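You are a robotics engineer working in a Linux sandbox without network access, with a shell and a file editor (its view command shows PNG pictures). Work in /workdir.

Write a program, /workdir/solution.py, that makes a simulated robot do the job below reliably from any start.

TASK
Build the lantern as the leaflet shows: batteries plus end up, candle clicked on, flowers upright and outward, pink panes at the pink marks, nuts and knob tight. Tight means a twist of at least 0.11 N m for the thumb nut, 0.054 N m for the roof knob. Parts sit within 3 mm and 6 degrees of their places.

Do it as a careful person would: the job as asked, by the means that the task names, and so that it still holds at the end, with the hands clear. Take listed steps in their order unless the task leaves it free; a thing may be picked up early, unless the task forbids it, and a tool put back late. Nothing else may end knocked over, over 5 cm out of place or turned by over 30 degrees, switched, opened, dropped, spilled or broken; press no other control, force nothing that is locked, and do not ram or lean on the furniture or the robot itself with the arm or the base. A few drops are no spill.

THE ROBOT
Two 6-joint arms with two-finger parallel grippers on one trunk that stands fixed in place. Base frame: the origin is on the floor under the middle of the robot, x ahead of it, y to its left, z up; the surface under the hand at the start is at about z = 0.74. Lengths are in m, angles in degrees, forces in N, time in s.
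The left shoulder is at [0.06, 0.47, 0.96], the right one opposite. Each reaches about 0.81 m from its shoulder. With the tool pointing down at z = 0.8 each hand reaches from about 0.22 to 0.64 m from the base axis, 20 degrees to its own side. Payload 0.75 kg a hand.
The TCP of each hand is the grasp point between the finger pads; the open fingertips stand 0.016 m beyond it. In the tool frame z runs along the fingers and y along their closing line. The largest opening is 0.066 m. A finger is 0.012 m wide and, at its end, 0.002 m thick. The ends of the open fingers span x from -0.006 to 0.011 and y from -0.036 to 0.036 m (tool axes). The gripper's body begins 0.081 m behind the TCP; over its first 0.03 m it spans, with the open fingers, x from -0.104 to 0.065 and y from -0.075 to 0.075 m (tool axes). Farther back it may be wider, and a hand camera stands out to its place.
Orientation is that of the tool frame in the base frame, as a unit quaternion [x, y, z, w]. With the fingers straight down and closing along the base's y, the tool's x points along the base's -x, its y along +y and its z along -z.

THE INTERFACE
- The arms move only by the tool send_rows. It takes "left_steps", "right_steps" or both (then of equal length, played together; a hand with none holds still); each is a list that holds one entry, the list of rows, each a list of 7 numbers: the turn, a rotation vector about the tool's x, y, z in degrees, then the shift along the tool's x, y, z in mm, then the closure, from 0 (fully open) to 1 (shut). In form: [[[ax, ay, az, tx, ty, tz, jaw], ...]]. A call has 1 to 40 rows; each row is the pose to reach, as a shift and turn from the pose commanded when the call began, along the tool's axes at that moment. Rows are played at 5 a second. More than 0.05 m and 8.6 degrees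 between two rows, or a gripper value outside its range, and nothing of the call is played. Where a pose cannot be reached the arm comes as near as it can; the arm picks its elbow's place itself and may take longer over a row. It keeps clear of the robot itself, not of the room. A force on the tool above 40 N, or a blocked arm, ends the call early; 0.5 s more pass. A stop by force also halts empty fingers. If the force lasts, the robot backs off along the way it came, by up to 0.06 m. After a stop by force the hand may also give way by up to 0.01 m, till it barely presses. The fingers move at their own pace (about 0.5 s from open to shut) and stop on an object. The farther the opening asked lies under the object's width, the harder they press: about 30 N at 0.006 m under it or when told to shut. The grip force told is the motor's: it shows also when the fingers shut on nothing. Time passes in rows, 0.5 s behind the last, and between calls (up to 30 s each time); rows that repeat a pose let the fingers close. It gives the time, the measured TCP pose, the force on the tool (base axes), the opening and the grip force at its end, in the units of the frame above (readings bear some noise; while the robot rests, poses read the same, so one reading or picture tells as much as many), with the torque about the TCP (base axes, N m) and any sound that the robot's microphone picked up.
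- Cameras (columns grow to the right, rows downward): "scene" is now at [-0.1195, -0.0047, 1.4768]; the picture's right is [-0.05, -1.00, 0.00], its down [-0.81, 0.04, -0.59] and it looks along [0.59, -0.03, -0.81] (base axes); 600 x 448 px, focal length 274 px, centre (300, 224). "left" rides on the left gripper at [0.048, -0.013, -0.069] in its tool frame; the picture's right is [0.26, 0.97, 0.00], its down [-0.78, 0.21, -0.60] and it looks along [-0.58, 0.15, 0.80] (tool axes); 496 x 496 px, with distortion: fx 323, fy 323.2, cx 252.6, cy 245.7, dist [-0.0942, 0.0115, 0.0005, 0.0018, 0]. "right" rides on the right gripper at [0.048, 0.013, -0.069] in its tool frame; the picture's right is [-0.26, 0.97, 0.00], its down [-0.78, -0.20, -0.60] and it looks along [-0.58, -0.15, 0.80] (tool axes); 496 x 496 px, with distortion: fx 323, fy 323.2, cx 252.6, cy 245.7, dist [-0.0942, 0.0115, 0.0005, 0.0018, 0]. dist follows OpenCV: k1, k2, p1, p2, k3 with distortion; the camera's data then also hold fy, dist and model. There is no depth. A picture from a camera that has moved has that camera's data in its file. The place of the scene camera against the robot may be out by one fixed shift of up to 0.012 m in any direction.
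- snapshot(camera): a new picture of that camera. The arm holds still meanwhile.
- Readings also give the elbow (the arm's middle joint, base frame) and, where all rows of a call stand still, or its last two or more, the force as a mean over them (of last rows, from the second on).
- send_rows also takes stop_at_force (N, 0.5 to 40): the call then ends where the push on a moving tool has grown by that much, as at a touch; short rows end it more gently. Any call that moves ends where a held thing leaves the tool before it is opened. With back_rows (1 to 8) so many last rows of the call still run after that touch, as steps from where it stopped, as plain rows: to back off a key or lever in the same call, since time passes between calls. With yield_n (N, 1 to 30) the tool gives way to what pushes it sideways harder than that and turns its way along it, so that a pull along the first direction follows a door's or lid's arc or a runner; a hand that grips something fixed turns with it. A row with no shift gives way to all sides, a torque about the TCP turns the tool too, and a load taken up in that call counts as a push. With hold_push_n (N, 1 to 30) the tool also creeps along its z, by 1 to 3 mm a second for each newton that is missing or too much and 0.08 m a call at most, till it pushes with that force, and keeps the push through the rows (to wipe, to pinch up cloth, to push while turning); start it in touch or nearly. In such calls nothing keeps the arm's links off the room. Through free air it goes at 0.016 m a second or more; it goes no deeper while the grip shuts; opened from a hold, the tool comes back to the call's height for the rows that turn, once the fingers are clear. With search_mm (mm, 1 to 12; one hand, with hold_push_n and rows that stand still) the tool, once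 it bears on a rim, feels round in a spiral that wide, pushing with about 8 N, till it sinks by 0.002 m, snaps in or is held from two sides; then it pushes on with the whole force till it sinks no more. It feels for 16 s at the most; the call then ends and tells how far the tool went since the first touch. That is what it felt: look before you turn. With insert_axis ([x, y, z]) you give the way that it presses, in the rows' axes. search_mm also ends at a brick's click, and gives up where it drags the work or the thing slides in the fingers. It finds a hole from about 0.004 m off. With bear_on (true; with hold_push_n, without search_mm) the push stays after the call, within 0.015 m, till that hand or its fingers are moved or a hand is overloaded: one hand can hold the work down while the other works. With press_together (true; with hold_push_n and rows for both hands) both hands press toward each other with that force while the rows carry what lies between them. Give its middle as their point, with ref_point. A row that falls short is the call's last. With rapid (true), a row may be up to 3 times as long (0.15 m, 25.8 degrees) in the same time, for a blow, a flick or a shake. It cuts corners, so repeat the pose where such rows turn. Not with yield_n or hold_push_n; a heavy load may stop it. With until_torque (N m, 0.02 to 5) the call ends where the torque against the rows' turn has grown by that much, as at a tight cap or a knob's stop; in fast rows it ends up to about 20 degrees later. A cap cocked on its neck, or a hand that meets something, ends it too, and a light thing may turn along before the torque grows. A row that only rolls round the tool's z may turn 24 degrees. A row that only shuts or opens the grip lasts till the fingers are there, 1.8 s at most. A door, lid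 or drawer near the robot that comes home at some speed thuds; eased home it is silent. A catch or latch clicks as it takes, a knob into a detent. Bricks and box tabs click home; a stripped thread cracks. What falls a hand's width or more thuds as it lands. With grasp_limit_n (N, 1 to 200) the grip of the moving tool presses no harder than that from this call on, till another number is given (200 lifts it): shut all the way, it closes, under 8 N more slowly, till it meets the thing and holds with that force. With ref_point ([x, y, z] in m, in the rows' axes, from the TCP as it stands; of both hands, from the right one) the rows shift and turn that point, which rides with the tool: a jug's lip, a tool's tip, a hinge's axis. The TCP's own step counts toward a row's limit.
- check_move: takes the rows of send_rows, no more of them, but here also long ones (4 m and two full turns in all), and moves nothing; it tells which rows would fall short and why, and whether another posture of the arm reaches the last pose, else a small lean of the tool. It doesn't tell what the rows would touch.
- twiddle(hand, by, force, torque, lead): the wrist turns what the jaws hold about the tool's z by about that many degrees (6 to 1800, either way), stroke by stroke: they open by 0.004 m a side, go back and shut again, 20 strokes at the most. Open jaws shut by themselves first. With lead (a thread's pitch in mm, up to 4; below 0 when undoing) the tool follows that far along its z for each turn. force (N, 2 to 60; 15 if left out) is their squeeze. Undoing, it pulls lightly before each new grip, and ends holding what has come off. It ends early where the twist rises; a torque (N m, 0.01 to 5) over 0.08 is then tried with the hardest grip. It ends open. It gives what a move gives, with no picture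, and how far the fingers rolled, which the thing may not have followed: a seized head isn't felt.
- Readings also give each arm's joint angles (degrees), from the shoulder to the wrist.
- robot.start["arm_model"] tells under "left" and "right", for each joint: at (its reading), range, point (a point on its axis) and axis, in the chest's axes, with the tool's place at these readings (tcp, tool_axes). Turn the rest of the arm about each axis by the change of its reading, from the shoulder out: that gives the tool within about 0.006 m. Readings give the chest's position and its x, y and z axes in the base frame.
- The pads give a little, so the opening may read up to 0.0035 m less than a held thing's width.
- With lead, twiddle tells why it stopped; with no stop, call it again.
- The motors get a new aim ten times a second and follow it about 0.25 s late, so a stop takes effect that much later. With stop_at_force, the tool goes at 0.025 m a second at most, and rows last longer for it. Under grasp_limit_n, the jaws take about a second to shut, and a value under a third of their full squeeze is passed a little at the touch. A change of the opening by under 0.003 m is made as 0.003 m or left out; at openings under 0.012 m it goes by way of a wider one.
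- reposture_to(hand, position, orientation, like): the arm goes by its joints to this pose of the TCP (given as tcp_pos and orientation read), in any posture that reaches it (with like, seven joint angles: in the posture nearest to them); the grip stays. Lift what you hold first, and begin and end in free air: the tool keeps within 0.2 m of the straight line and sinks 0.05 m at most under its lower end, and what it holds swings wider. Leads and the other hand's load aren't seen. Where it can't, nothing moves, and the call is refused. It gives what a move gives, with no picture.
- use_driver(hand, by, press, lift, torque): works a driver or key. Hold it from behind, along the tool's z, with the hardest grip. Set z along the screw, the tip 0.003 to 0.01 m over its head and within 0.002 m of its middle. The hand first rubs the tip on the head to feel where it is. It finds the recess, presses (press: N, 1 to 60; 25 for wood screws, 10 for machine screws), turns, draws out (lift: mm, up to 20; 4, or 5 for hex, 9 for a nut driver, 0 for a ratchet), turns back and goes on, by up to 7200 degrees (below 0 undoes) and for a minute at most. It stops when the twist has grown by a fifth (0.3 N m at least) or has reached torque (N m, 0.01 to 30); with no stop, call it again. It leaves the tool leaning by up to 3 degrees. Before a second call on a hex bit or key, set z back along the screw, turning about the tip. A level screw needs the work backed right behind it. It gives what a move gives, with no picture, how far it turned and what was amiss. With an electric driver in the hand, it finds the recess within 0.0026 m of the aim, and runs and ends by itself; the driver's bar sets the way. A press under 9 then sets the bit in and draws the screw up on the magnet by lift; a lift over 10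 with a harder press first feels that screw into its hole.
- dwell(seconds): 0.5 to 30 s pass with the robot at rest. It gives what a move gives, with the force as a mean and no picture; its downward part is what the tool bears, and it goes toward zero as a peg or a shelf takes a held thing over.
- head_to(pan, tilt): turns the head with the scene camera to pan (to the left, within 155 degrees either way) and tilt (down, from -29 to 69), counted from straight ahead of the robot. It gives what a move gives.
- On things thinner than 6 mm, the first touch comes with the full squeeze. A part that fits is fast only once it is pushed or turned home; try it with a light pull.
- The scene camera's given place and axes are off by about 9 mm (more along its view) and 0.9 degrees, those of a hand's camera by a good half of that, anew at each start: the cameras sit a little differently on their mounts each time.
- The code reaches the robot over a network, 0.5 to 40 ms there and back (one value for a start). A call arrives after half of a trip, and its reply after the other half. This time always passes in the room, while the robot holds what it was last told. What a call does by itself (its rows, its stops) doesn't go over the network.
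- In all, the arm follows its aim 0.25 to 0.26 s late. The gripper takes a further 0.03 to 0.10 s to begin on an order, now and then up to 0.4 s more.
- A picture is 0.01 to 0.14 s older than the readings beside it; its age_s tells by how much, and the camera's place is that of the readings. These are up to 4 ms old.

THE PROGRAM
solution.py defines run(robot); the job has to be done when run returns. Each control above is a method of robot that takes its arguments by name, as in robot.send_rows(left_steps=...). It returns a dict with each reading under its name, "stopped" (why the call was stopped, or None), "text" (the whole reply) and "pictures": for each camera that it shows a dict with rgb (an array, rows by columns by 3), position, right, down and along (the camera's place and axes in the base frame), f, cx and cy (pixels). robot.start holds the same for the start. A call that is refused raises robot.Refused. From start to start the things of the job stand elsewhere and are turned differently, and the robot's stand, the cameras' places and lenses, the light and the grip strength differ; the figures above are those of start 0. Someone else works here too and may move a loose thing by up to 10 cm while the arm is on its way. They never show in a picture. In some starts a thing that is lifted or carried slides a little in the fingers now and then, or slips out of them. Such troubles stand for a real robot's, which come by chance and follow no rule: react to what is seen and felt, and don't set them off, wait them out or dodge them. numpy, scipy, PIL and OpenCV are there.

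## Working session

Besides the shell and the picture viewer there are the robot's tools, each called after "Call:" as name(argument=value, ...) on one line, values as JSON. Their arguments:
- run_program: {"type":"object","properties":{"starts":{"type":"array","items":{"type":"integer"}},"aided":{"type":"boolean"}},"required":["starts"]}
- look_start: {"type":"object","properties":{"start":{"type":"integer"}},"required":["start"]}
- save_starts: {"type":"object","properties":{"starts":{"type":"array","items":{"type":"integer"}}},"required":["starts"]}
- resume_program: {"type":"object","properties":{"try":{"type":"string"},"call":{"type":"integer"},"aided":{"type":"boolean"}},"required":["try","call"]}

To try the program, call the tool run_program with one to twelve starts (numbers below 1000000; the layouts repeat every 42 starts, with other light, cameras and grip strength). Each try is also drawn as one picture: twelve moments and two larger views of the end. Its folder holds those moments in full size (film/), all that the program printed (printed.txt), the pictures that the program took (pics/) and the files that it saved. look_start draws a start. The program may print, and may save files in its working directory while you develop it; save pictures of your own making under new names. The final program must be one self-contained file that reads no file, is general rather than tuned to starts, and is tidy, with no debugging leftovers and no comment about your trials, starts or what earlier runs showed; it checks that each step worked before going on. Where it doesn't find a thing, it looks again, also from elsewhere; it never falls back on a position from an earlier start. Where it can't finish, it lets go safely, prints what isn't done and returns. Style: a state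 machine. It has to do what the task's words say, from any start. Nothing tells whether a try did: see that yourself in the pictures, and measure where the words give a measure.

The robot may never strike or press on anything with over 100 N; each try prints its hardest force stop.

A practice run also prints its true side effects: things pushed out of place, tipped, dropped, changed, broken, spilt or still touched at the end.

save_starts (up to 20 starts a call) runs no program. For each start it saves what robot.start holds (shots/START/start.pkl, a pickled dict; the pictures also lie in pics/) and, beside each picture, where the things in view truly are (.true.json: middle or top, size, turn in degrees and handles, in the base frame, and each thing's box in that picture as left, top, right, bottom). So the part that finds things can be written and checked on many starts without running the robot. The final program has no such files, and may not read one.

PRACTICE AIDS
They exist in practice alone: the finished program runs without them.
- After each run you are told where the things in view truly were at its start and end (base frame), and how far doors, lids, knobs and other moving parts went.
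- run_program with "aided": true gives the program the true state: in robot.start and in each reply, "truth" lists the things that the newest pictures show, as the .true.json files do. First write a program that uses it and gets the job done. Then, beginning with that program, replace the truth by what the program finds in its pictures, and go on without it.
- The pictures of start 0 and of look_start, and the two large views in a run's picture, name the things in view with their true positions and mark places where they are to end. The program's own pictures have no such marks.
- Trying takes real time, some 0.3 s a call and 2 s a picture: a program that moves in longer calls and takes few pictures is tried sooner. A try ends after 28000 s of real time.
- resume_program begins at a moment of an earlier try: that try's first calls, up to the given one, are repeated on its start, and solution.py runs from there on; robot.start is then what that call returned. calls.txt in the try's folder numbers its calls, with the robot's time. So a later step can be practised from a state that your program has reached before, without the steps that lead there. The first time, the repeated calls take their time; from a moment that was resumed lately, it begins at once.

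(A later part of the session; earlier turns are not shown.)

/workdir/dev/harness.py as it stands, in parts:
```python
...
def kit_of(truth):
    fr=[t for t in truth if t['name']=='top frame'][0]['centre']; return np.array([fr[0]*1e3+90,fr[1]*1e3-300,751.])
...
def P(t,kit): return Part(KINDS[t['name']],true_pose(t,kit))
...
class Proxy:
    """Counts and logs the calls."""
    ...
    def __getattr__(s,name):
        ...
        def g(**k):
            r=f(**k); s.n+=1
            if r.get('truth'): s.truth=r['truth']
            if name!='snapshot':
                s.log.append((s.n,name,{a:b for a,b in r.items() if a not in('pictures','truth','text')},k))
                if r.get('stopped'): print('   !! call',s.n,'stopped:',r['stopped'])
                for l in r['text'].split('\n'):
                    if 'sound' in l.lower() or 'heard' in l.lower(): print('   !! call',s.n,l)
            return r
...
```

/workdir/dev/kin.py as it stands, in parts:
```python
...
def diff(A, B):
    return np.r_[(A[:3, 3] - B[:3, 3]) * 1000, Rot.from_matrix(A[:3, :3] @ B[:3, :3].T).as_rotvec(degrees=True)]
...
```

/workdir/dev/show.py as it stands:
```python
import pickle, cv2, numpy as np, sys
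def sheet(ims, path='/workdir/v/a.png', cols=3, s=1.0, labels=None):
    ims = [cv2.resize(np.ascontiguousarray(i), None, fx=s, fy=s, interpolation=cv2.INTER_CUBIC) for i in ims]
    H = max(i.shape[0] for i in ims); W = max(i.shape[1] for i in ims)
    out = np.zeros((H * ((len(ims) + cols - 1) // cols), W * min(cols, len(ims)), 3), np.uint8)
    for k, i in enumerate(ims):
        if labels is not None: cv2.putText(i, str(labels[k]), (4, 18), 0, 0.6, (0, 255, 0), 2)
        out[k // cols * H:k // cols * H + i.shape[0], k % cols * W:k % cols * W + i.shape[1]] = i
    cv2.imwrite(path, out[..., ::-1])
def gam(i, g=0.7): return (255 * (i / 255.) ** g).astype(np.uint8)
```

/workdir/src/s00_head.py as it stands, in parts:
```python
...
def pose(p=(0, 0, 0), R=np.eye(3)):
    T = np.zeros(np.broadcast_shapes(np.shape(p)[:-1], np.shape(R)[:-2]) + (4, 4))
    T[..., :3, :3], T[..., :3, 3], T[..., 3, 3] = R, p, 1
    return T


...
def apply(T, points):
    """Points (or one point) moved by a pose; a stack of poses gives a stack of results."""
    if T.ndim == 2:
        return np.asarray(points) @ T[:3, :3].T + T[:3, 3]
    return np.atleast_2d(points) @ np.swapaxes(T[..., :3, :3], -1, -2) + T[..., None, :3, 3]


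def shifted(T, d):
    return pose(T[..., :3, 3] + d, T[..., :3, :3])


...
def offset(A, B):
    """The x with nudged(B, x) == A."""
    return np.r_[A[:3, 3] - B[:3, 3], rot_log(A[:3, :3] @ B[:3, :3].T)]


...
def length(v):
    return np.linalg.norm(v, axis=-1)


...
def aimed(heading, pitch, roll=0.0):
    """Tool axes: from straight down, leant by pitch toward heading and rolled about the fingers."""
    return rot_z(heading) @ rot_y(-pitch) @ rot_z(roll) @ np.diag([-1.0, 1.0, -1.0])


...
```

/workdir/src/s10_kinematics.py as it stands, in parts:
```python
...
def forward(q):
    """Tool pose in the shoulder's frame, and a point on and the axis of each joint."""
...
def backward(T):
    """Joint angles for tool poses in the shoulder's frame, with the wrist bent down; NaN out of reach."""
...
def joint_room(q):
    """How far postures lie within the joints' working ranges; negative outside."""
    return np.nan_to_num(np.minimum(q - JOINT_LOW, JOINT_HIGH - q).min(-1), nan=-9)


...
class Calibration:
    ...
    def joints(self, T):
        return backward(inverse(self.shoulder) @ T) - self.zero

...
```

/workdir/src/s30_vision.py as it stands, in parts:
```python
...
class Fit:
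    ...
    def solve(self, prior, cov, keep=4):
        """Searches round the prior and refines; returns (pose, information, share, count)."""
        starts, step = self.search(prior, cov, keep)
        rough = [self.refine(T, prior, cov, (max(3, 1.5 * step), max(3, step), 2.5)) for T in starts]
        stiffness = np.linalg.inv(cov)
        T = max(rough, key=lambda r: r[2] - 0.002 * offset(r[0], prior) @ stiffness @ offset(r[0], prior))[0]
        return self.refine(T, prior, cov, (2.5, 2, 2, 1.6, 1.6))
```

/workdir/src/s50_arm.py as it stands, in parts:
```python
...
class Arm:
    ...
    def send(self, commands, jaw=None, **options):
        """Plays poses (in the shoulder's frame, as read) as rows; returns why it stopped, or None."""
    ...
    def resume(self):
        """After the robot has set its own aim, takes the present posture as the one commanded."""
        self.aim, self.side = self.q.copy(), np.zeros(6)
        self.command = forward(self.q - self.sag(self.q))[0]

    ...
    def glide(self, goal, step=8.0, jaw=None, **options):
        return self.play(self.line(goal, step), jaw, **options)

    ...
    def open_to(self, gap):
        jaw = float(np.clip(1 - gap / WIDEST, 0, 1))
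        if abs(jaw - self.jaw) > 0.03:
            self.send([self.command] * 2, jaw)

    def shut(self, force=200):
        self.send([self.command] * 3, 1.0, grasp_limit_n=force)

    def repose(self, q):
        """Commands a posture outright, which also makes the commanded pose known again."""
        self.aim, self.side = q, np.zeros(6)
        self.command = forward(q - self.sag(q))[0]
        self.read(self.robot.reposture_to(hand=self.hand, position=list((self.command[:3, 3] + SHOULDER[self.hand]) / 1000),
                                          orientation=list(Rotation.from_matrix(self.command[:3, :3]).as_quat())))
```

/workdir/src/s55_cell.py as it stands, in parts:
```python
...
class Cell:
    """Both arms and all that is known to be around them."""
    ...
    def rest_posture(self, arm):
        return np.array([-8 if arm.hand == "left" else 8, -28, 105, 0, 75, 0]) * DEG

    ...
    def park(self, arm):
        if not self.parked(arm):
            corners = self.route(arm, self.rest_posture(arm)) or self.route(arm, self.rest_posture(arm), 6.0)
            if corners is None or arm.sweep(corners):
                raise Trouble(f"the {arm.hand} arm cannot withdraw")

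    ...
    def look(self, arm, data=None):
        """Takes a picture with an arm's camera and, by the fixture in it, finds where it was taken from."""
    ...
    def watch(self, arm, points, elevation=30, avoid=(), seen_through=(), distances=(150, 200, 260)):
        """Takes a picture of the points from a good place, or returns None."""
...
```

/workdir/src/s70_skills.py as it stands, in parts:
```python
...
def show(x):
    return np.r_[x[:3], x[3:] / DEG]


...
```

```bash
cd /workdir; cat runs/011_start4/solution.py | cut -c1-220 | tail -22; cp solution.py dev/sol_seq1.py; cat > solution.py <<'E'
import sys; sys.path.insert(0, '/workdir/dev')
from harness import *
def run(robot):
    robot=Proxy(robot)
    kit=kit_of(robot.start['truth']); cell=Cell(robot,kit); cell.parts=[P(t,kit) for t in robot.start['truth']]
    for a in cell.arms: cell.look(a,robot.start['pictures'][a.hand])
    for a in cell.arms: a.repose(cell.rest_posture(a))
    a=cell.arms[0]; out=[]
    def cmd(q,tag,n=1):
        a.send([forward(q)[0]]*n); out.append((tag,q.copy(),a.q.copy(),a.reply))
    q0=a.cal.joints(pose((50,50,260),aimed(-30*DEG,45*DEG))); cell.go(a,q0)
    for j,amp in enumerate((.4,1.6,.9,.6,.6,.6)):
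        for v in np.r_[np.linspace(0,1,6),np.linspace(1,-1,11)[1:],np.linspace(-1,1,11)[1:],0]:
            q=q0.copy(); q[j]+=v*amp*DEG; cmd(q,('step',j))
    for k in range(6): cmd(q0,('hold',k))
    cell.park(a); a=cell.arms[1]
    for e in(70,45): cell.watch(a,[(0,0,30.)],e,distances=(260,300))
    T=pose((-150,0,8),aimed(90*DEG,40*DEG))@pose(-PAD); a.open_to(50); cell.go(a,a.cal.joints(shifted(T,60*UP))); a.glide(T); a.shut(); print(a.gap)
    q0=a.q-a.sag(a.q)
    for j,amp in enumerate((1.2,1.5,1.5,4,3,8)):
        for v in (0,.5,1,.5,0,-.5,-1,-.5,0):
            q=q0.copy(); q[j]+=v*amp*DEG; cmd(q,('load',j),3)
    a.open_to(50); a.glide(shifted(T,60*UP))
    pickle.dump(out,open('log.pkl','wb'))
E
```

```text
        def send(cs):
            Ts=[fk(h,x) for x in cs]; r=A.play(Ts); return ik(h,tread(h,r),cs[-1])
        q=send([c,c]); side=np.zeros(6)
        for scheme in 'CABDEF':
            off=np.radians([0,1.1,0.5,0,0,0])
            for k in range(6):
                qt=ik(h,pose(T0[:3,3]+rng.uniform(-.012,.012,3),Rot.from_rotvec(rng.normal(0,0.02,3)).as_matrix()@T0[:3,:3]),q0)
                for it in range(6):
                    e=qt-q
                    if scheme=='C':
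                        c=c+e; q=send([c])
                    elif scheme=='A':
                        mv=np.abs(e)>np.radians([0.08,0.15,0.15,0.2,0.2,0.2]); s=np.sign(e)
                        c=c+mv*(e+(s!=side)*s*F*1.6); side=np.where(mv,s,side); q=send([c])
                    elif scheme in 'BDE':
                        D=np.radians([1,2.2,-1.5,1.5,-1.5,-1.5])*(1 if scheme!='E' else -1); c=qt-off
                        q=send([c-D,c-D,c] if scheme=='B' else [c-D,c-D]+[c-D*(1-t/4) for t in (1,2,3,4)]); off=off+(q-qt)*(0.7 if it+k else 1)
                    elif scheme=='F':
                        c=qt-off; D=np.radians([0.5,1.6,-0.9,0.9,-0.9,-0.9])
                        q=send([c+D*a for a in (1,1,-.85,-.85,.7,.7,-.55,-.55,.4,.4,-.25,-.25,0)]); off=off+(q-qt)*(0.7 if it+k else 1)
                    out.append((scheme,k,it,qt.copy(),q.copy(),c.copy(),A.r['t']))
    pickle.dump(out,open('log.pkl','wb'))
```

Call:
run_program(starts=[4], aided=true)

```text
start 4: the program ran to its end; ended at 218 s after 236 calls; force stops 0; side effects: none; picture: runs/014_start4/film.png
truly, at the start (base frame, m): battery holder middle [0.405, -0.15, 0.774], turned -90.0 degrees; battery middle [0.605, -0.13, 0.765], turned 124.0 degrees; battery middle [0.415, -0.339, 0.776], turned -174.0 degrees; corner post middle [0.545, 0.15, 0.811], turned -90.0 degrees; corner post middle [0.545, 0.21, 0.811], turned -90.0 degrees; corner post middle [0.545, 0.27, 0.811], turned -90.0 degrees; corner post middle [0.545, 0.33, 0.811], turned -90.0 degrees; pink flower pane middle [0.553, -0.18, 0.807], turned -90.0 degrees; blue flower pane middle [0.553, -0.31, 0.807], turned -90.0 degrees; pink flower pane middle [0.483, -0.18, 0.807], turned -90.0 degrees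; blue flower pane middle [0.483, -0.31, 0.807], turned -90.0 degrees; top frame middle [0.39, 0.3, 0.768], turned -90.0 degrees; lantern roof middle [0.312, 0.159, 0.778], turned -95.0 degrees; candle middle [0.405, -0.245, 0.793], turned 90.0 degrees; thumb nut middle [0.326, -0.091, 0.757], turned -140.0 degrees; thumb nut middle [0.261, -0.213, 0.746], turned 106.0 degrees
truly, at the end (base frame, m): battery holder middle [0.405, -0.15, 0.774], turned -90.0 degrees; battery middle [0.605, -0.13, 0.765], turned 124.0 degrees; battery middle [0.415, -0.339, 0.776], turned -174.0 degrees; corner post middle [0.544, 0.151, 0.811], turned -90.0 degrees; corner post middle [0.544, 0.211, 0.811], turned -90.0 degrees; corner post middle [0.544, 0.271, 0.811], turned -90.0 degrees; corner post middle [0.544, 0.331, 0.811], turned -90.0 degrees; pink flower pane middle [0.552, -0.179, 0.807], turned -90.0 degrees; blue flower pane middle [0.553, -0.309, 0.807], turned -90.0 degrees; blue flower pane middle [0.483, -0.31, 0.807], turned -90.0 degrees; top frame middle [0.389, 0.3, 0.768], turned -90.0 degrees; lantern roof middle [0.311, 0.159, 0.778], turned -95.0 degrees; candle middle [0.405, -0.245, 0.793], turned 90.0 degrees; thumb nut middle [0.326, -0.091, 0.757], turned -140.0 degrees; thumb nut middle [0.261, -0.213, 0.746], turned 106.0 degrees; thumb nut middle [0.318, -0.276, 0.757], turned -94.0 degrees
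29.8
```

```bash
cd /workdir/dev; cat > t.py <<'E'
from harness import *
out=pickle.load(open('../runs/014_start4/log.pkl','rb'))
q0=out[0][1]; print(q0/DEG)
for j in range(6):
    o=[x for x in out if x[0]==('step',j)]; C=np.array([x[1] for x in o])-q0; Q=np.array([x[2] for x in o])-q0
    print('joint',j,'others sd',np.diff(Q,axis=0).std(0)/DEG*100); print(' c',' '.join('%4.0f'%v for v in C[:,j]/DEG*100)); print(' q',' '.join('%4.0f'%v for v in Q[:,j]/DEG*100))
for j in range(6):
    o=[x for x in out if x[0]==('load',j)]; D=np.array([x[2]-x[1] for x in o]); tau=[]
    for x in o:
        T,pts,ax=forward(x[2]); J=np.c_[np.cross(ax,T[:3,3]-pts)/1e3,ax]; tau.append(J@np.r_[x[3]['right_ft_force'],x[3]['right_wrist_torque']])
    tau=np.array(tau); print('load',j,'K',round(np.polyfit(D[:,j],tau[:,j],1)[0]),'dq',D[:,j]/DEG,'tau',tau[:,j])
E
python t.py
```

```text
[-45.15  29.06  68.81  16.89  39.54 -24.06]
joint 0 others sd [11.54  4.57  7.55 18.63 12.03 19.83]
 c    0    8   16   24   32   40   32   24   16    8    0   -8  -16  -24  -32  -40  -32  -24  -16   -8    0    8   16   24   32   40    0
 q  -16  -16   -2    4   28   29   31   29   29   29   20   19   -5  -12  -28  -40  -39  -41  -33  -18   -3   -2   14   23   38   40   17
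joint 1 others sd [ 2.69 24.   10.38 23.23 16.34 26.58]
 c    0   32   64   96  128  160  128   96   64   32    0  -32  -64  -96 -128 -160 -128  -96  -64  -32    0   32   64   96  128  160    0
 q   71   75   85  114  161  185  193  198  199  189  194  190  157  111   65   43   28   27   25   28   35   52   94  123  159  195  191
joint 2 others sd [ 3.38  2.21 23.77 24.88 21.96 24.16]
 c    0   18   36   54   72   90   72   54   36   18    0  -18  -36  -54  -72  -90  -72  -54  -36  -18    0   18   36   54   72   90    0
 q   54   58   94   92  103  142  152  123  120  117   60   47   25   -3  -29  -31  -35  -29  -10   53   54   63   81  103  117  120  108
joint 3 others sd [ 1.99  3.27  8.33 23.33 14.94 14.36]
 c    0   12   24   36   48   60   48   36   24   12    0  -12  -24  -36  -48  -60  -48  -36  -24  -12    0   12   24   36   48   60    0
 q  -54  -40  -44  -18  -20    9    6   27   26   25   -2   16  -14  -26  -85  -85  -86  -86  -86  -71    6   21   21   32   32   31   31
joint 4 others sd [ 2.16  2.82  9.02 13.87 32.16 13.01]
 c    0   12   24   36   48   60   48   36   24   12    0  -12  -24  -36  -48  -60  -48  -36  -24  -12    0   12   24   36   48   60    0
 q  -11  -11   -8  -10   60   79   82   43   44   46   37   40   24  -84  -13  -30  -27  -32  -29  -15  -13  -10  -10  -13  -14   35   33
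joint 5 others sd [ 3.15  4.01  9.16 24.96 16.11 25.83]
 c    0   12   24   36   48   60   48   36   24   12    0  -12  -24  -36  -48  -60  -48  -36  -24  -12    0   12   24   36   48   60    0
 q   17   30   28   17   88   84   76   76   77   77  -16  -16  -16   13    2    5    5    5    5    7    6  -24    2   -1  -14  -15    6
load 0 K 80 dq [-0.07 -0.55 -1.15 -0.55  0.08  0.62  1.26  0.68  0.06] tau [-0.12 -0.61 -1.89 -0.62  0.52  0.62  1.73  0.95  0.8 ]
load 1 K 213 dq [ 0.97  0.24 -0.49  0.29  1.03  1.78  2.52  1.75  1.01] tau [ 1.37 -3.21 -5.36 -1.86  0.33  2.39  6.35  2.67  0.48]
load 2 K 247 dq [ 0.54 -0.19 -0.68  0.14  0.75  1.4   2.    1.25  0.68] tau [-0.04 -2.89 -6.51 -3.65 -0.02  2.51  5.12  3.23  0.28]
load 3 K 35 dq [ 0.59 -0.73 -0.45  0.16 -0.48  0.58  0.12 -0.31  0.4 ] tau [-0.11 -0.78 -1.22 -0.55 -0.17  0.32  0.79  0.36 -0.04]
load 4 K 88 dq [-0.16 -1.09 -1.06  0.09  0.47  0.87  1.44  0.14 -0.43] tau [-0.17 -1.04 -1.38  0.29  0.98  2.03  2.71  0.97  0.39]
load 5 K 9 dq [-0.46 -3.65 -5.59 -1.6   0.1   2.94  4.73  0.89 -0.86] tau [ 0.12 -0.49 -0.79 -0.22  0.06  0.49  0.75  0.26  0.02]
```

```bash
cd /workdir/dev; cat > t.py <<'E'
from harness import *
out=pickle.load(open('../runs/014_start4/log.pkl','rb'))
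q0=out[0][1]; T0=forward(q0)[0]
for tag in (('step',4),('hold',)):
  for x in [x for x in out if x[0][:len(tag)]==tag][:18]:
    print(x[0],((x[1]-q0)/DEG)[4].round(2),show(offset(forward(x[2])[0],T0)),x[3]['left_joint angles'],x[3]['left_orientation'],x[3]['t'])
E
python t.py
```

```text
('step', 4) 0.0 [ -0.62   0.97 -18.47   1.04   1.47   0.15] [45.1, 30.3, 0.0, 69.4, -16.6, 39.5, 24.0] [0.24, 0.899, -0.093, 0.355] 87.7
('step', 4) 0.12 [ -0.62   1.07 -18.37   1.04   1.47   0.15] [45.1, 30.3, 0.0, 69.4, -16.6, 39.5, 24.0] [0.24, 0.899, -0.093, 0.355] 88.5
('step', 4) 0.24 [ -0.52   1.07 -18.27   1.04   1.47   0.15] [45.1, 30.3, 0.0, 69.4, -16.6, 39.5, 24.0] [0.24, 0.899, -0.093, 0.355] 89.2
('step', 4) 0.36 [ -0.72   1.17 -18.87   1.14   1.45   0.19] [45.1, 30.3, 0.0, 69.5, -16.6, 39.4, 24.0] [0.24, 0.899, -0.092, 0.355] 89.9
('step', 4) 0.48 [ -1.82   2.97 -20.87   1.75   1.92   0.25] [45.1, 30.3, 0.0, 69.5, -16.5, 40.3, 23.8] [0.241, 0.901, -0.088, 0.35] 90.7
('step', 4) 0.6 [ -1.92   3.27 -20.97   1.93   1.99   0.18] [45.0, 30.3, 0.0, 69.5, -16.5, 40.4, 23.7] [0.242, 0.901, -0.087, 0.349] 91.4
('step', 4) 0.48 [ -1.92   3.27 -20.77   1.93   1.99   0.18] [45.0, 30.3, 0.0, 69.5, -16.5, 40.4, 23.7] [0.242, 0.901, -0.087, 0.349] 92.1
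('step', 4) 0.36 [ -0.52   2.87 -19.37   1.66   1.57   0.26] [45.0, 30.3, 0.0, 69.5, -16.9, 39.9, 24.0] [0.241, 0.9, -0.088, 0.353] 93.0
('step', 4) 0.24 [ -0.62   2.77 -19.37   1.66   1.57   0.26] [45.0, 30.3, 0.0, 69.5, -16.9, 39.9, 24.0] [0.241, 0.9, -0.088, 0.353] 93.7
('step', 4) 0.12 [ -0.62   2.77 -19.27   1.66   1.57   0.26] [45.0, 30.3, 0.0, 69.5, -16.8, 39.9, 24.0] [0.241, 0.9, -0.088, 0.353] 94.4
('step', 4) 0.0 [ -0.62   2.67 -19.17   1.56   1.6    0.22] [45.0, 30.3, 0.0, 69.5, -16.8, 39.9, 24.0] [0.241, 0.9, -0.089, 0.353] 95.1
('step', 4) -0.12 [ -0.62   2.67 -18.97   1.56   1.6    0.22] [45.0, 30.3, 0.0, 69.4, -16.8, 39.9, 24.0] [0.241, 0.9, -0.089, 0.353] 95.9
('step', 4) -0.24 [ -0.62   2.57 -18.67   1.52   1.46   0.2 ] [45.0, 30.3, 0.0, 69.4, -16.8, 39.9, 24.0] [0.241, 0.899, -0.089, 0.354] 96.6
('step', 4) -0.36 [  0.18  -0.13 -16.97   0.67   1.    -0.22] [45.0, 30.3, 0.0, 69.5, -16.6, 38.9, 23.9] [0.242, 0.896, -0.096, 0.359] 97.5
('step', 4) -0.48 [ -0.82   0.97 -17.97   1.07   1.42   0.02] [45.0, 30.3, 0.0, 69.5, -16.4, 39.4, 23.8] [0.241, 0.898, -0.093, 0.355] 98.3
('step', 4) -0.6 [ -0.72   0.87 -17.57   0.94   1.35  -0.01] [45.0, 30.3, 0.0, 69.4, -16.4, 39.4, 23.8] [0.241, 0.898, -0.094, 0.356] 99.0
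('step', 4) -0.48 [ -0.52   0.87 -17.47   0.94   1.35  -0.01] [45.0, 30.3, 0.0, 69.4, -16.4, 39.4, 23.8] [0.241, 0.898, -0.094, 0.356] 99.7
('step', 4) -0.36 [ -0.32   0.67 -17.07   0.91   1.24  -0.  ] [45.0, 30.3, 0.0, 69.4, -16.4, 39.3, 23.8] [0.241, 0.898, -0.094, 0.357] 100.5
('hold', 0) 0.0 [ -0.52   1.47 -16.57   1.15   1.29   0.07] [45.0, 30.1, 0.0, 69.4, -16.7, 39.6, 23.9] [0.241, 0.898, -0.092, 0.356] 127.5
('hold', 1) 0.0 [ -0.52   1.47 -16.47   1.15   1.29   0.07] [45.0, 30.1, 0.0, 69.4, -16.7, 39.6, 23.9] [0.241, 0.898, -0.092, 0.356] 128.3
('hold', 2) 0.0 [ -0.42   1.47 -16.37   1.15   1.29   0.07] [45.0, 30.1, 0.0, 69.4, -16.7, 39.6, 23.9] [0.241, 0.898, -0.092, 0.356] 129.0
('hold', 3) 0.0 [ -0.42   1.47 -16.37   1.04   1.32   0.03] [45.0, 30.1, 0.0, 69.4, -16.7, 39.6, 23.9] [0.241, 0.898, -0.093, 0.356] 129.8
('hold', 4) 0.0 [ -0.42   1.37 -16.27   1.04   1.32   0.03] [45.0, 30.1, 0.0, 69.4, -16.7, 39.6, 23.9] [0.241, 0.898, -0.093, 0.356] 130.5
('hold', 5) 0.0 [ -0.42   1.37 -16.17   1.04   1.32   0.03] [45.0, 30.1, 0.0, 69.4, -16.7, 39.6, 23.9] [0.241, 0.898, -0.093, 0.356] 131.2
```

```bash
cd /workdir; cat > solution.py <<'E'
import sys; sys.path.insert(0, '/workdir/dev')
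from harness import *
def run(robot):
    robot=Proxy(robot)
    kit=kit_of(robot.start['truth']); cell=Cell(robot,kit); cell.parts=[P(t,kit) for t in robot.start['truth']]
    for a in cell.arms: cell.look(a,robot.start['pictures'][a.hand])
    for a in cell.arms: a.repose(cell.rest_posture(a))
    a=cell.arms[0]; out=[]; rng=np.random.default_rng(1)
    def slopes(q,point):
        T,pts,ax=forward(q); p=apply(T,point); return p,np.cross(ax,p-pts).T
    for k in range(36):
        scheme='ABC'[k%3]
        if k%3==0:
            while True:
                T=pose((rng.uniform(-50,50),rng.uniform(-50,50),rng.uniform(270,330)),aimed(rng.uniform(-90,0)*DEG,rng.uniform(20,70)*DEG,np.pi*rng.integers(2)))
                q0=a.cal.joints(T)
                if joint_room(q0)>3*DEG: break
            point=(UP*-rng.uniform(10,100))@T[:3,:3]; cell.go(a,a.cal.joints(shifted(T,30*UP)))
        a.glide(shifted(T,30*UP)); a.glide(T,5.)
        target=apply(forward(q0)[0],point); c=backward(a.command); errs=[]; off=np.zeros(3)
        for it in range(8):
            p,J=slopes(a.q,point); e=np.linalg.solve(J[:,:3],target-p)
            tang=e[0]*length(J[:,0]); rad=e[2]*length((J[:,2]-J[:,1]*J[2,2]/J[2,1])); dz=(target-p)[2]
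            errs.append((tang,rad,dz))
            need=np.array([abs(tang)>.45,abs(dz)>2,abs(rad)>.45])
            if not need.any(): break
            if need[2]: need[1]|=abs(e[1]*J[2,1])>2
            F=np.array([.1,.85,.15 if scheme!='C' else .3])*DEG; rows=[]
            want=a.q[:3]+e; s=np.sign(e)
            if scheme=='B' and need[2]: s[2]=1
            c[:3]=np.where(need,want-a.sag(a.q)[:3]-off+s*F,c[:3])
            if scheme=='B' and need[2]: rows=[c-(0,0,.9*DEG,0,0,0),c-(0,0,.6*DEG,0,0,0),c-(0,0,.3*DEG,0,0,0)]
            a.send([forward(x)[0] for x in rows+[c]])
            off+=need*0.5*(a.q[:3]-want)
        p,J=slopes(a.q,point); step=-2/J[2,1]; before=p
        c[1]=a.q[1]-a.sag(a.q)[1]+.85*DEG
        a.send([forward(c+(0,step*i,0,0,0,0))[0] for i in(1,2,3,4,4)])
        p=slopes(a.q,point)[0]; d=p-before; lat=(d-J[:,1]*d[2]/J[2,1])[:2]
        print(scheme,len(errs),'first',np.array(errs[0]),'last',np.array(errs[-1]),'descent',round(d[2],1),'drift',round(float(length(lat)),2))
        out.append((scheme,errs,d,lat)); a.resume()
    pickle.dump(out,open('log.pkl','wb'))
E
```

```text
(no output)
```

Call:
run_program(starts=[4], aided=true)

```text
start 4: the program ran to its end; ended at 471 s after 361 calls; force stops 0; side effects: none; picture: runs/015_start4/film.png
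truly, at the start (base frame, m): battery holder middle [0.405, -0.15, 0.774], turned -90.0 degrees; battery middle [0.605, -0.13, 0.765], turned 124.0 degrees; battery middle [0.415, -0.339, 0.776], turned -174.0 degrees; corner post middle [0.545, 0.15, 0.811], turned -90.0 degrees; corner post middle [0.545, 0.21, 0.811], turned -90.0 degrees; corner post middle [0.545, 0.27, 0.811], turned -90.0 degrees; corner post middle [0.545, 0.33, 0.811], turned -90.0 degrees; pink flower pane middle [0.553, -0.18, 0.807], turned -90.0 degrees; blue flower pane middle [0.553, -0.31, 0.807], turned -90.0 degrees; pink flower pane middle [0.483, -0.18, 0.807], turned -90.0 degrees; blue flower pane middle [0.483, -0.31, 0.807], turned -90.0 degrees; top frame middle [0.39, 0.3, 0.768], turned -90.0 degrees; lantern roof middle [0.312, 0.159, 0.778], turned -95.0 degrees; candle middle [0.405, -0.245, 0.793], turned 90.0 degrees; thumb nut middle [0.326, -0.091, 0.757], turned -140.0 degrees; thumb nut middle [0.261, -0.213, 0.746], turned 106.0 degrees
truly, at the end (base frame, m): battery holder middle [0.405, -0.15, 0.774], turned -90.0 degrees; battery middle [0.605, -0.13, 0.765], turned 124.0 degrees; battery middle [0.415, -0.339, 0.776], turned -174.0 degrees; corner post middle [0.545, 0.15, 0.811], turned -90.0 degrees; corner post middle [0.545, 0.21, 0.811], turned -90.0 degrees; corner post middle [0.545, 0.27, 0.811], turned -90.0 degrees; corner post middle [0.545, 0.33, 0.811], turned -90.0 degrees; pink flower pane middle [0.553, -0.18, 0.807], turned -90.0 degrees; blue flower pane middle [0.553, -0.31, 0.807], turned -90.0 degrees; pink flower pane middle [0.483, -0.18, 0.807], turned -90.0 degrees; blue flower pane middle [0.483, -0.31, 0.807], turned -90.0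 degrees; top frame middle [0.39, 0.3, 0.768], turned -90.0 degrees; lantern roof middle [0.312, 0.159, 0.778], turned -95.0 degrees; candle middle [0.405, -0.245, 0.793], turned 90.0 degrees; thumb nut middle [0.326, -0.091, 0.757], turned -140.0 degrees; thumb nut middle [0.261, -0.213, 0.746], turned 106.0 degrees
38] last [ 0.84 -0.39  0.99] descent -21.9 drift 1.37
C 8 first [0.19 0.32 2.39] last [ 0.2  -0.47  2.19] descent -18.3 drift 1.18
A 8 first [-0.03 -0.23  7.69] last [-0.39  0.97  0.9 ] descent -12.6 drift 1.28
B 8 first [ 0.87  0.17 13.67] last [-0.03  1.83 -3.5 ] descent -26.3 drift 1.44
C 7 first [-0.23 -0.45 13.86] last [-0.21  0.36 -1.9 ] descent -21.6 drift 0.44
A 8 first [-1.11  0.19  1.98] last [-0.65  0.12  0.38] descent -13.2 drift 1.12
B 8 first [1.41 0.23 3.18] last [-0.03  1.56 -1.32] descent -18.2 drift 0.68
C 8 first [-1.48 -0.04 11.57] last [-0.93  1.16  0.58] descent -20.2 drift 0.93
A 8 first [ 1.84 -0.66  6.59] last [-0.54  0.51 -0.1 ] descent -18.0 drift 1.43
B 3 first [1.42 0.41 7.5 ] last [0.4  0.01 0.2 ] descent -14.7 drift 0.22
C 8 first [ 0.44 -0.67  9.39] last [0.63 0.25 0.2 ] descent -19.0 drift 1.17
A 6 first [-1.39  0.14  5.25] last [-0.03  0.44 -1.34] descent -16.0 drift 1.05
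B 6 first [ 0.83 -0.79  7.65] last [-0.14 -0.03 -0.64] descent -17.9 drift 1.78
C 8 first [-0.45 -0.53  9.75] last [-0.75 -0.17  0.76] descent -17.6 drift 1.27
A 8 first [ 1.4  -0.41  5.98] last [ 0.57  0.18 -0.52] descent -17.7 drift 0.87
B 4 first [-0.77  0.76  4.68] last [-0.34  0.43 -0.82] descent -12.4 drift 0.58
C 8 first [-0.86 -0.56 10.86] last [ 0.49 -0.42  0.58] descent -17.5 drift 1.4
A 8 first [-0.42  0.18  7.53] last [-1.27  0.3  -0.06] descent -16.6 drift 1.17
B 7 first [ 0.47 -0.44 10.33] last [ 0.31 -0.27 -0.66] descent -19.1 drift 0.67
C 7 first [-0.04 -0.45  9.32] last [-0.44  0.31  0.74] descent -19.8 drift 1.89
A 6 first [ 0.14 -1.37  7.53] last [0.21 0.29 1.53] descent -10.4 drift 0.93
B 6 first [2.98 0.86 1.23] last [-0.02  0.09  1.43] descent -21.1 drift 2.16
C 8 first [-0.83  0.76  3.33] last [-0.99 -0.46  0.83] descent -13.8 drift 0.87
A 6 first [0.65 0.78 9.19] last [ 0.28  0.21 -0.41] descent -17.3 drift 1.27
B 8 first [-0.48  0.28  9.48] last [-0.61 -0.66 -0.51] descent -20.4 drift 1.54
C 8 first [2.54 0.18 9.49] last [ 1.06  0.15 -0.2 ] descent -20.5 drift 2.23
A 7 first [-1.06 -0.74 -1.67] last [-0.02 -0.31 -0.27] descent -17.8 drift 0.74
B 8 first [ 0.99 -1.16  5.12] last [ 0.86 -0.19  0.23] descent -16.4 drift 1.26
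C 6 first [-2.17 -0.56  5.03] last [0.36 0.39 0.63] descent -16.4 drift 0.63
A 3 first [-0.71 -1.38 13.91] last [-0.36  0.35  1.12] descent -13.8 drift 0.33
B 4 first [0.08 1.03 8.22] last [ 0.17 -0.31  0.22] descent -16.6 drift 1.21
C 8 first [-1.04 -0.14  7.81] last [-1.23 -0.28  0.62] descent -19.8 drift 0.77
```

```bash
cd /workdir; python -c "
import pickle,numpy as np
np.set_printoptions(precision=1,suppress=True,linewidth=200)
o=pickle.load(open('runs/015_start4/log.pkl','rb'))
for s in 'ABC':
    x=[r for r in o if r[0]==s]; print(s,[len(r[1]) for r in x],'drift',np.array([np.linalg.norm(r[3]) for r in x]),'dz',np.array([r[2][2] for r in x]))
    for r in x[:3]: print('   ',*np.array(r[1]).T)
"
```

```text
A [5, 8, 8, 8, 8, 6, 8, 8, 6, 6, 7, 3] drift [0.2 0.5 1.3 1.1 1.4 1.  0.9 1.2 0.9 1.3 0.7 0.3] dz [-10.6 -16.6 -12.6 -13.2 -18.  -16.  -17.7 -16.6 -10.4 -17.3 -17.8 -13.8]
    [ 1.8 -1.2 -1.2 -0.2 -0.4] [0.5 0.5 0.9 1.  0.1] [ 2.   1.7 -1.6 -1.5  0.6]
    [-2.  -2.5 -0.3  0.1  0.3  0.3  1.2  1.3] [-0.7  0.8  1.4  0.7  0.5  1.  -0.1 -0.3] [ 1.8 -0.6 -0.9 -0.5 -0.4 -0.6  1.2  1.2]
    [-0.   0.  -0.6  1.7  1.9  0.9 -0.7 -0.4] [-0.2  0.2  0.7  0.2  0.3  0.4 -1.   1. ] [ 7.7  8.4  5.4  0.4  0.5  0.4 -1.4  0.9]
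B [8, 8, 8, 8, 3, 6, 4, 7, 6, 8, 8, 4] drift [2.7 1.4 1.4 0.7 0.2 1.8 0.6 0.7 2.2 1.5 1.3 1.2] dz [-19.1 -21.9 -26.3 -18.2 -14.7 -17.9 -12.4 -19.1 -21.1 -20.4 -16.4 -16.6]
    [ 2.2  0.6 -0.  -0.4 -0.2 -0.9 -0.5  0.7] [-0.6  2.9  1.2 -1.3  0.6  0.4 -0.  -0.1] [ 8.9  4.   2.5  1.1 -1.5 -3.1  4.2  2.8]
    [-0.3 -0.4 -0.5 -0.7 -1.4  0.2  0.7  0.8] [ 0.1  0.2  0.1 -0.6  1.8  2.6 -0.2 -0.4] [ 4.4  5.5  5.6  5.7 -0.5 -1.2  1.   1. ]
    [ 0.9  0.4 -0.9  0.3  1.3 -1.6 -0.3 -0. ] [ 0.2 -0.3 -1.   2.5  1.2 -1.  -1.3  1.8] [13.7 14.  11.3 -2.3  0.3 -0.1  3.3 -3.5]
C [8, 8, 7, 8, 8, 8, 8, 7, 8, 8, 6, 8] drift [0.9 1.2 0.4 0.9 1.2 1.3 1.4 1.9 0.9 2.2 0.6 0.8] dz [-16.5 -18.3 -21.6 -20.2 -19.  -17.6 -17.5 -19.8 -13.8 -20.5 -16.4 -19.8]
    [ 0.1  0.1 -0.  -0.1 -0.5 -0.2  0.8  0.9] [ 0.2  0.5 -0.2 -0.8  0.8  0.5 -0.3 -0.4] [ 5.3  7.6  4.2  4.2 -0.  -0.3  0.3  0.2]
    [ 0.2  0.6 -0.8 -1.4 -1.4 -0.3 -0.1  0.2] [ 0.3 -0.4 -0.   0.  -0.2  0.2 -0.3 -0.5] [2.4 4.1 3.4 3.1 3.1 2.9 2.1 2.2]
    [-0.2 -0.2  0.4  0.1  0.1 -0.3 -0.2] [-0.5  2.4  0.7  0.1 -1.7  1.6  0.4] [13.9  7.6  7.   6.5  5.  -0.7 -1.9]
```

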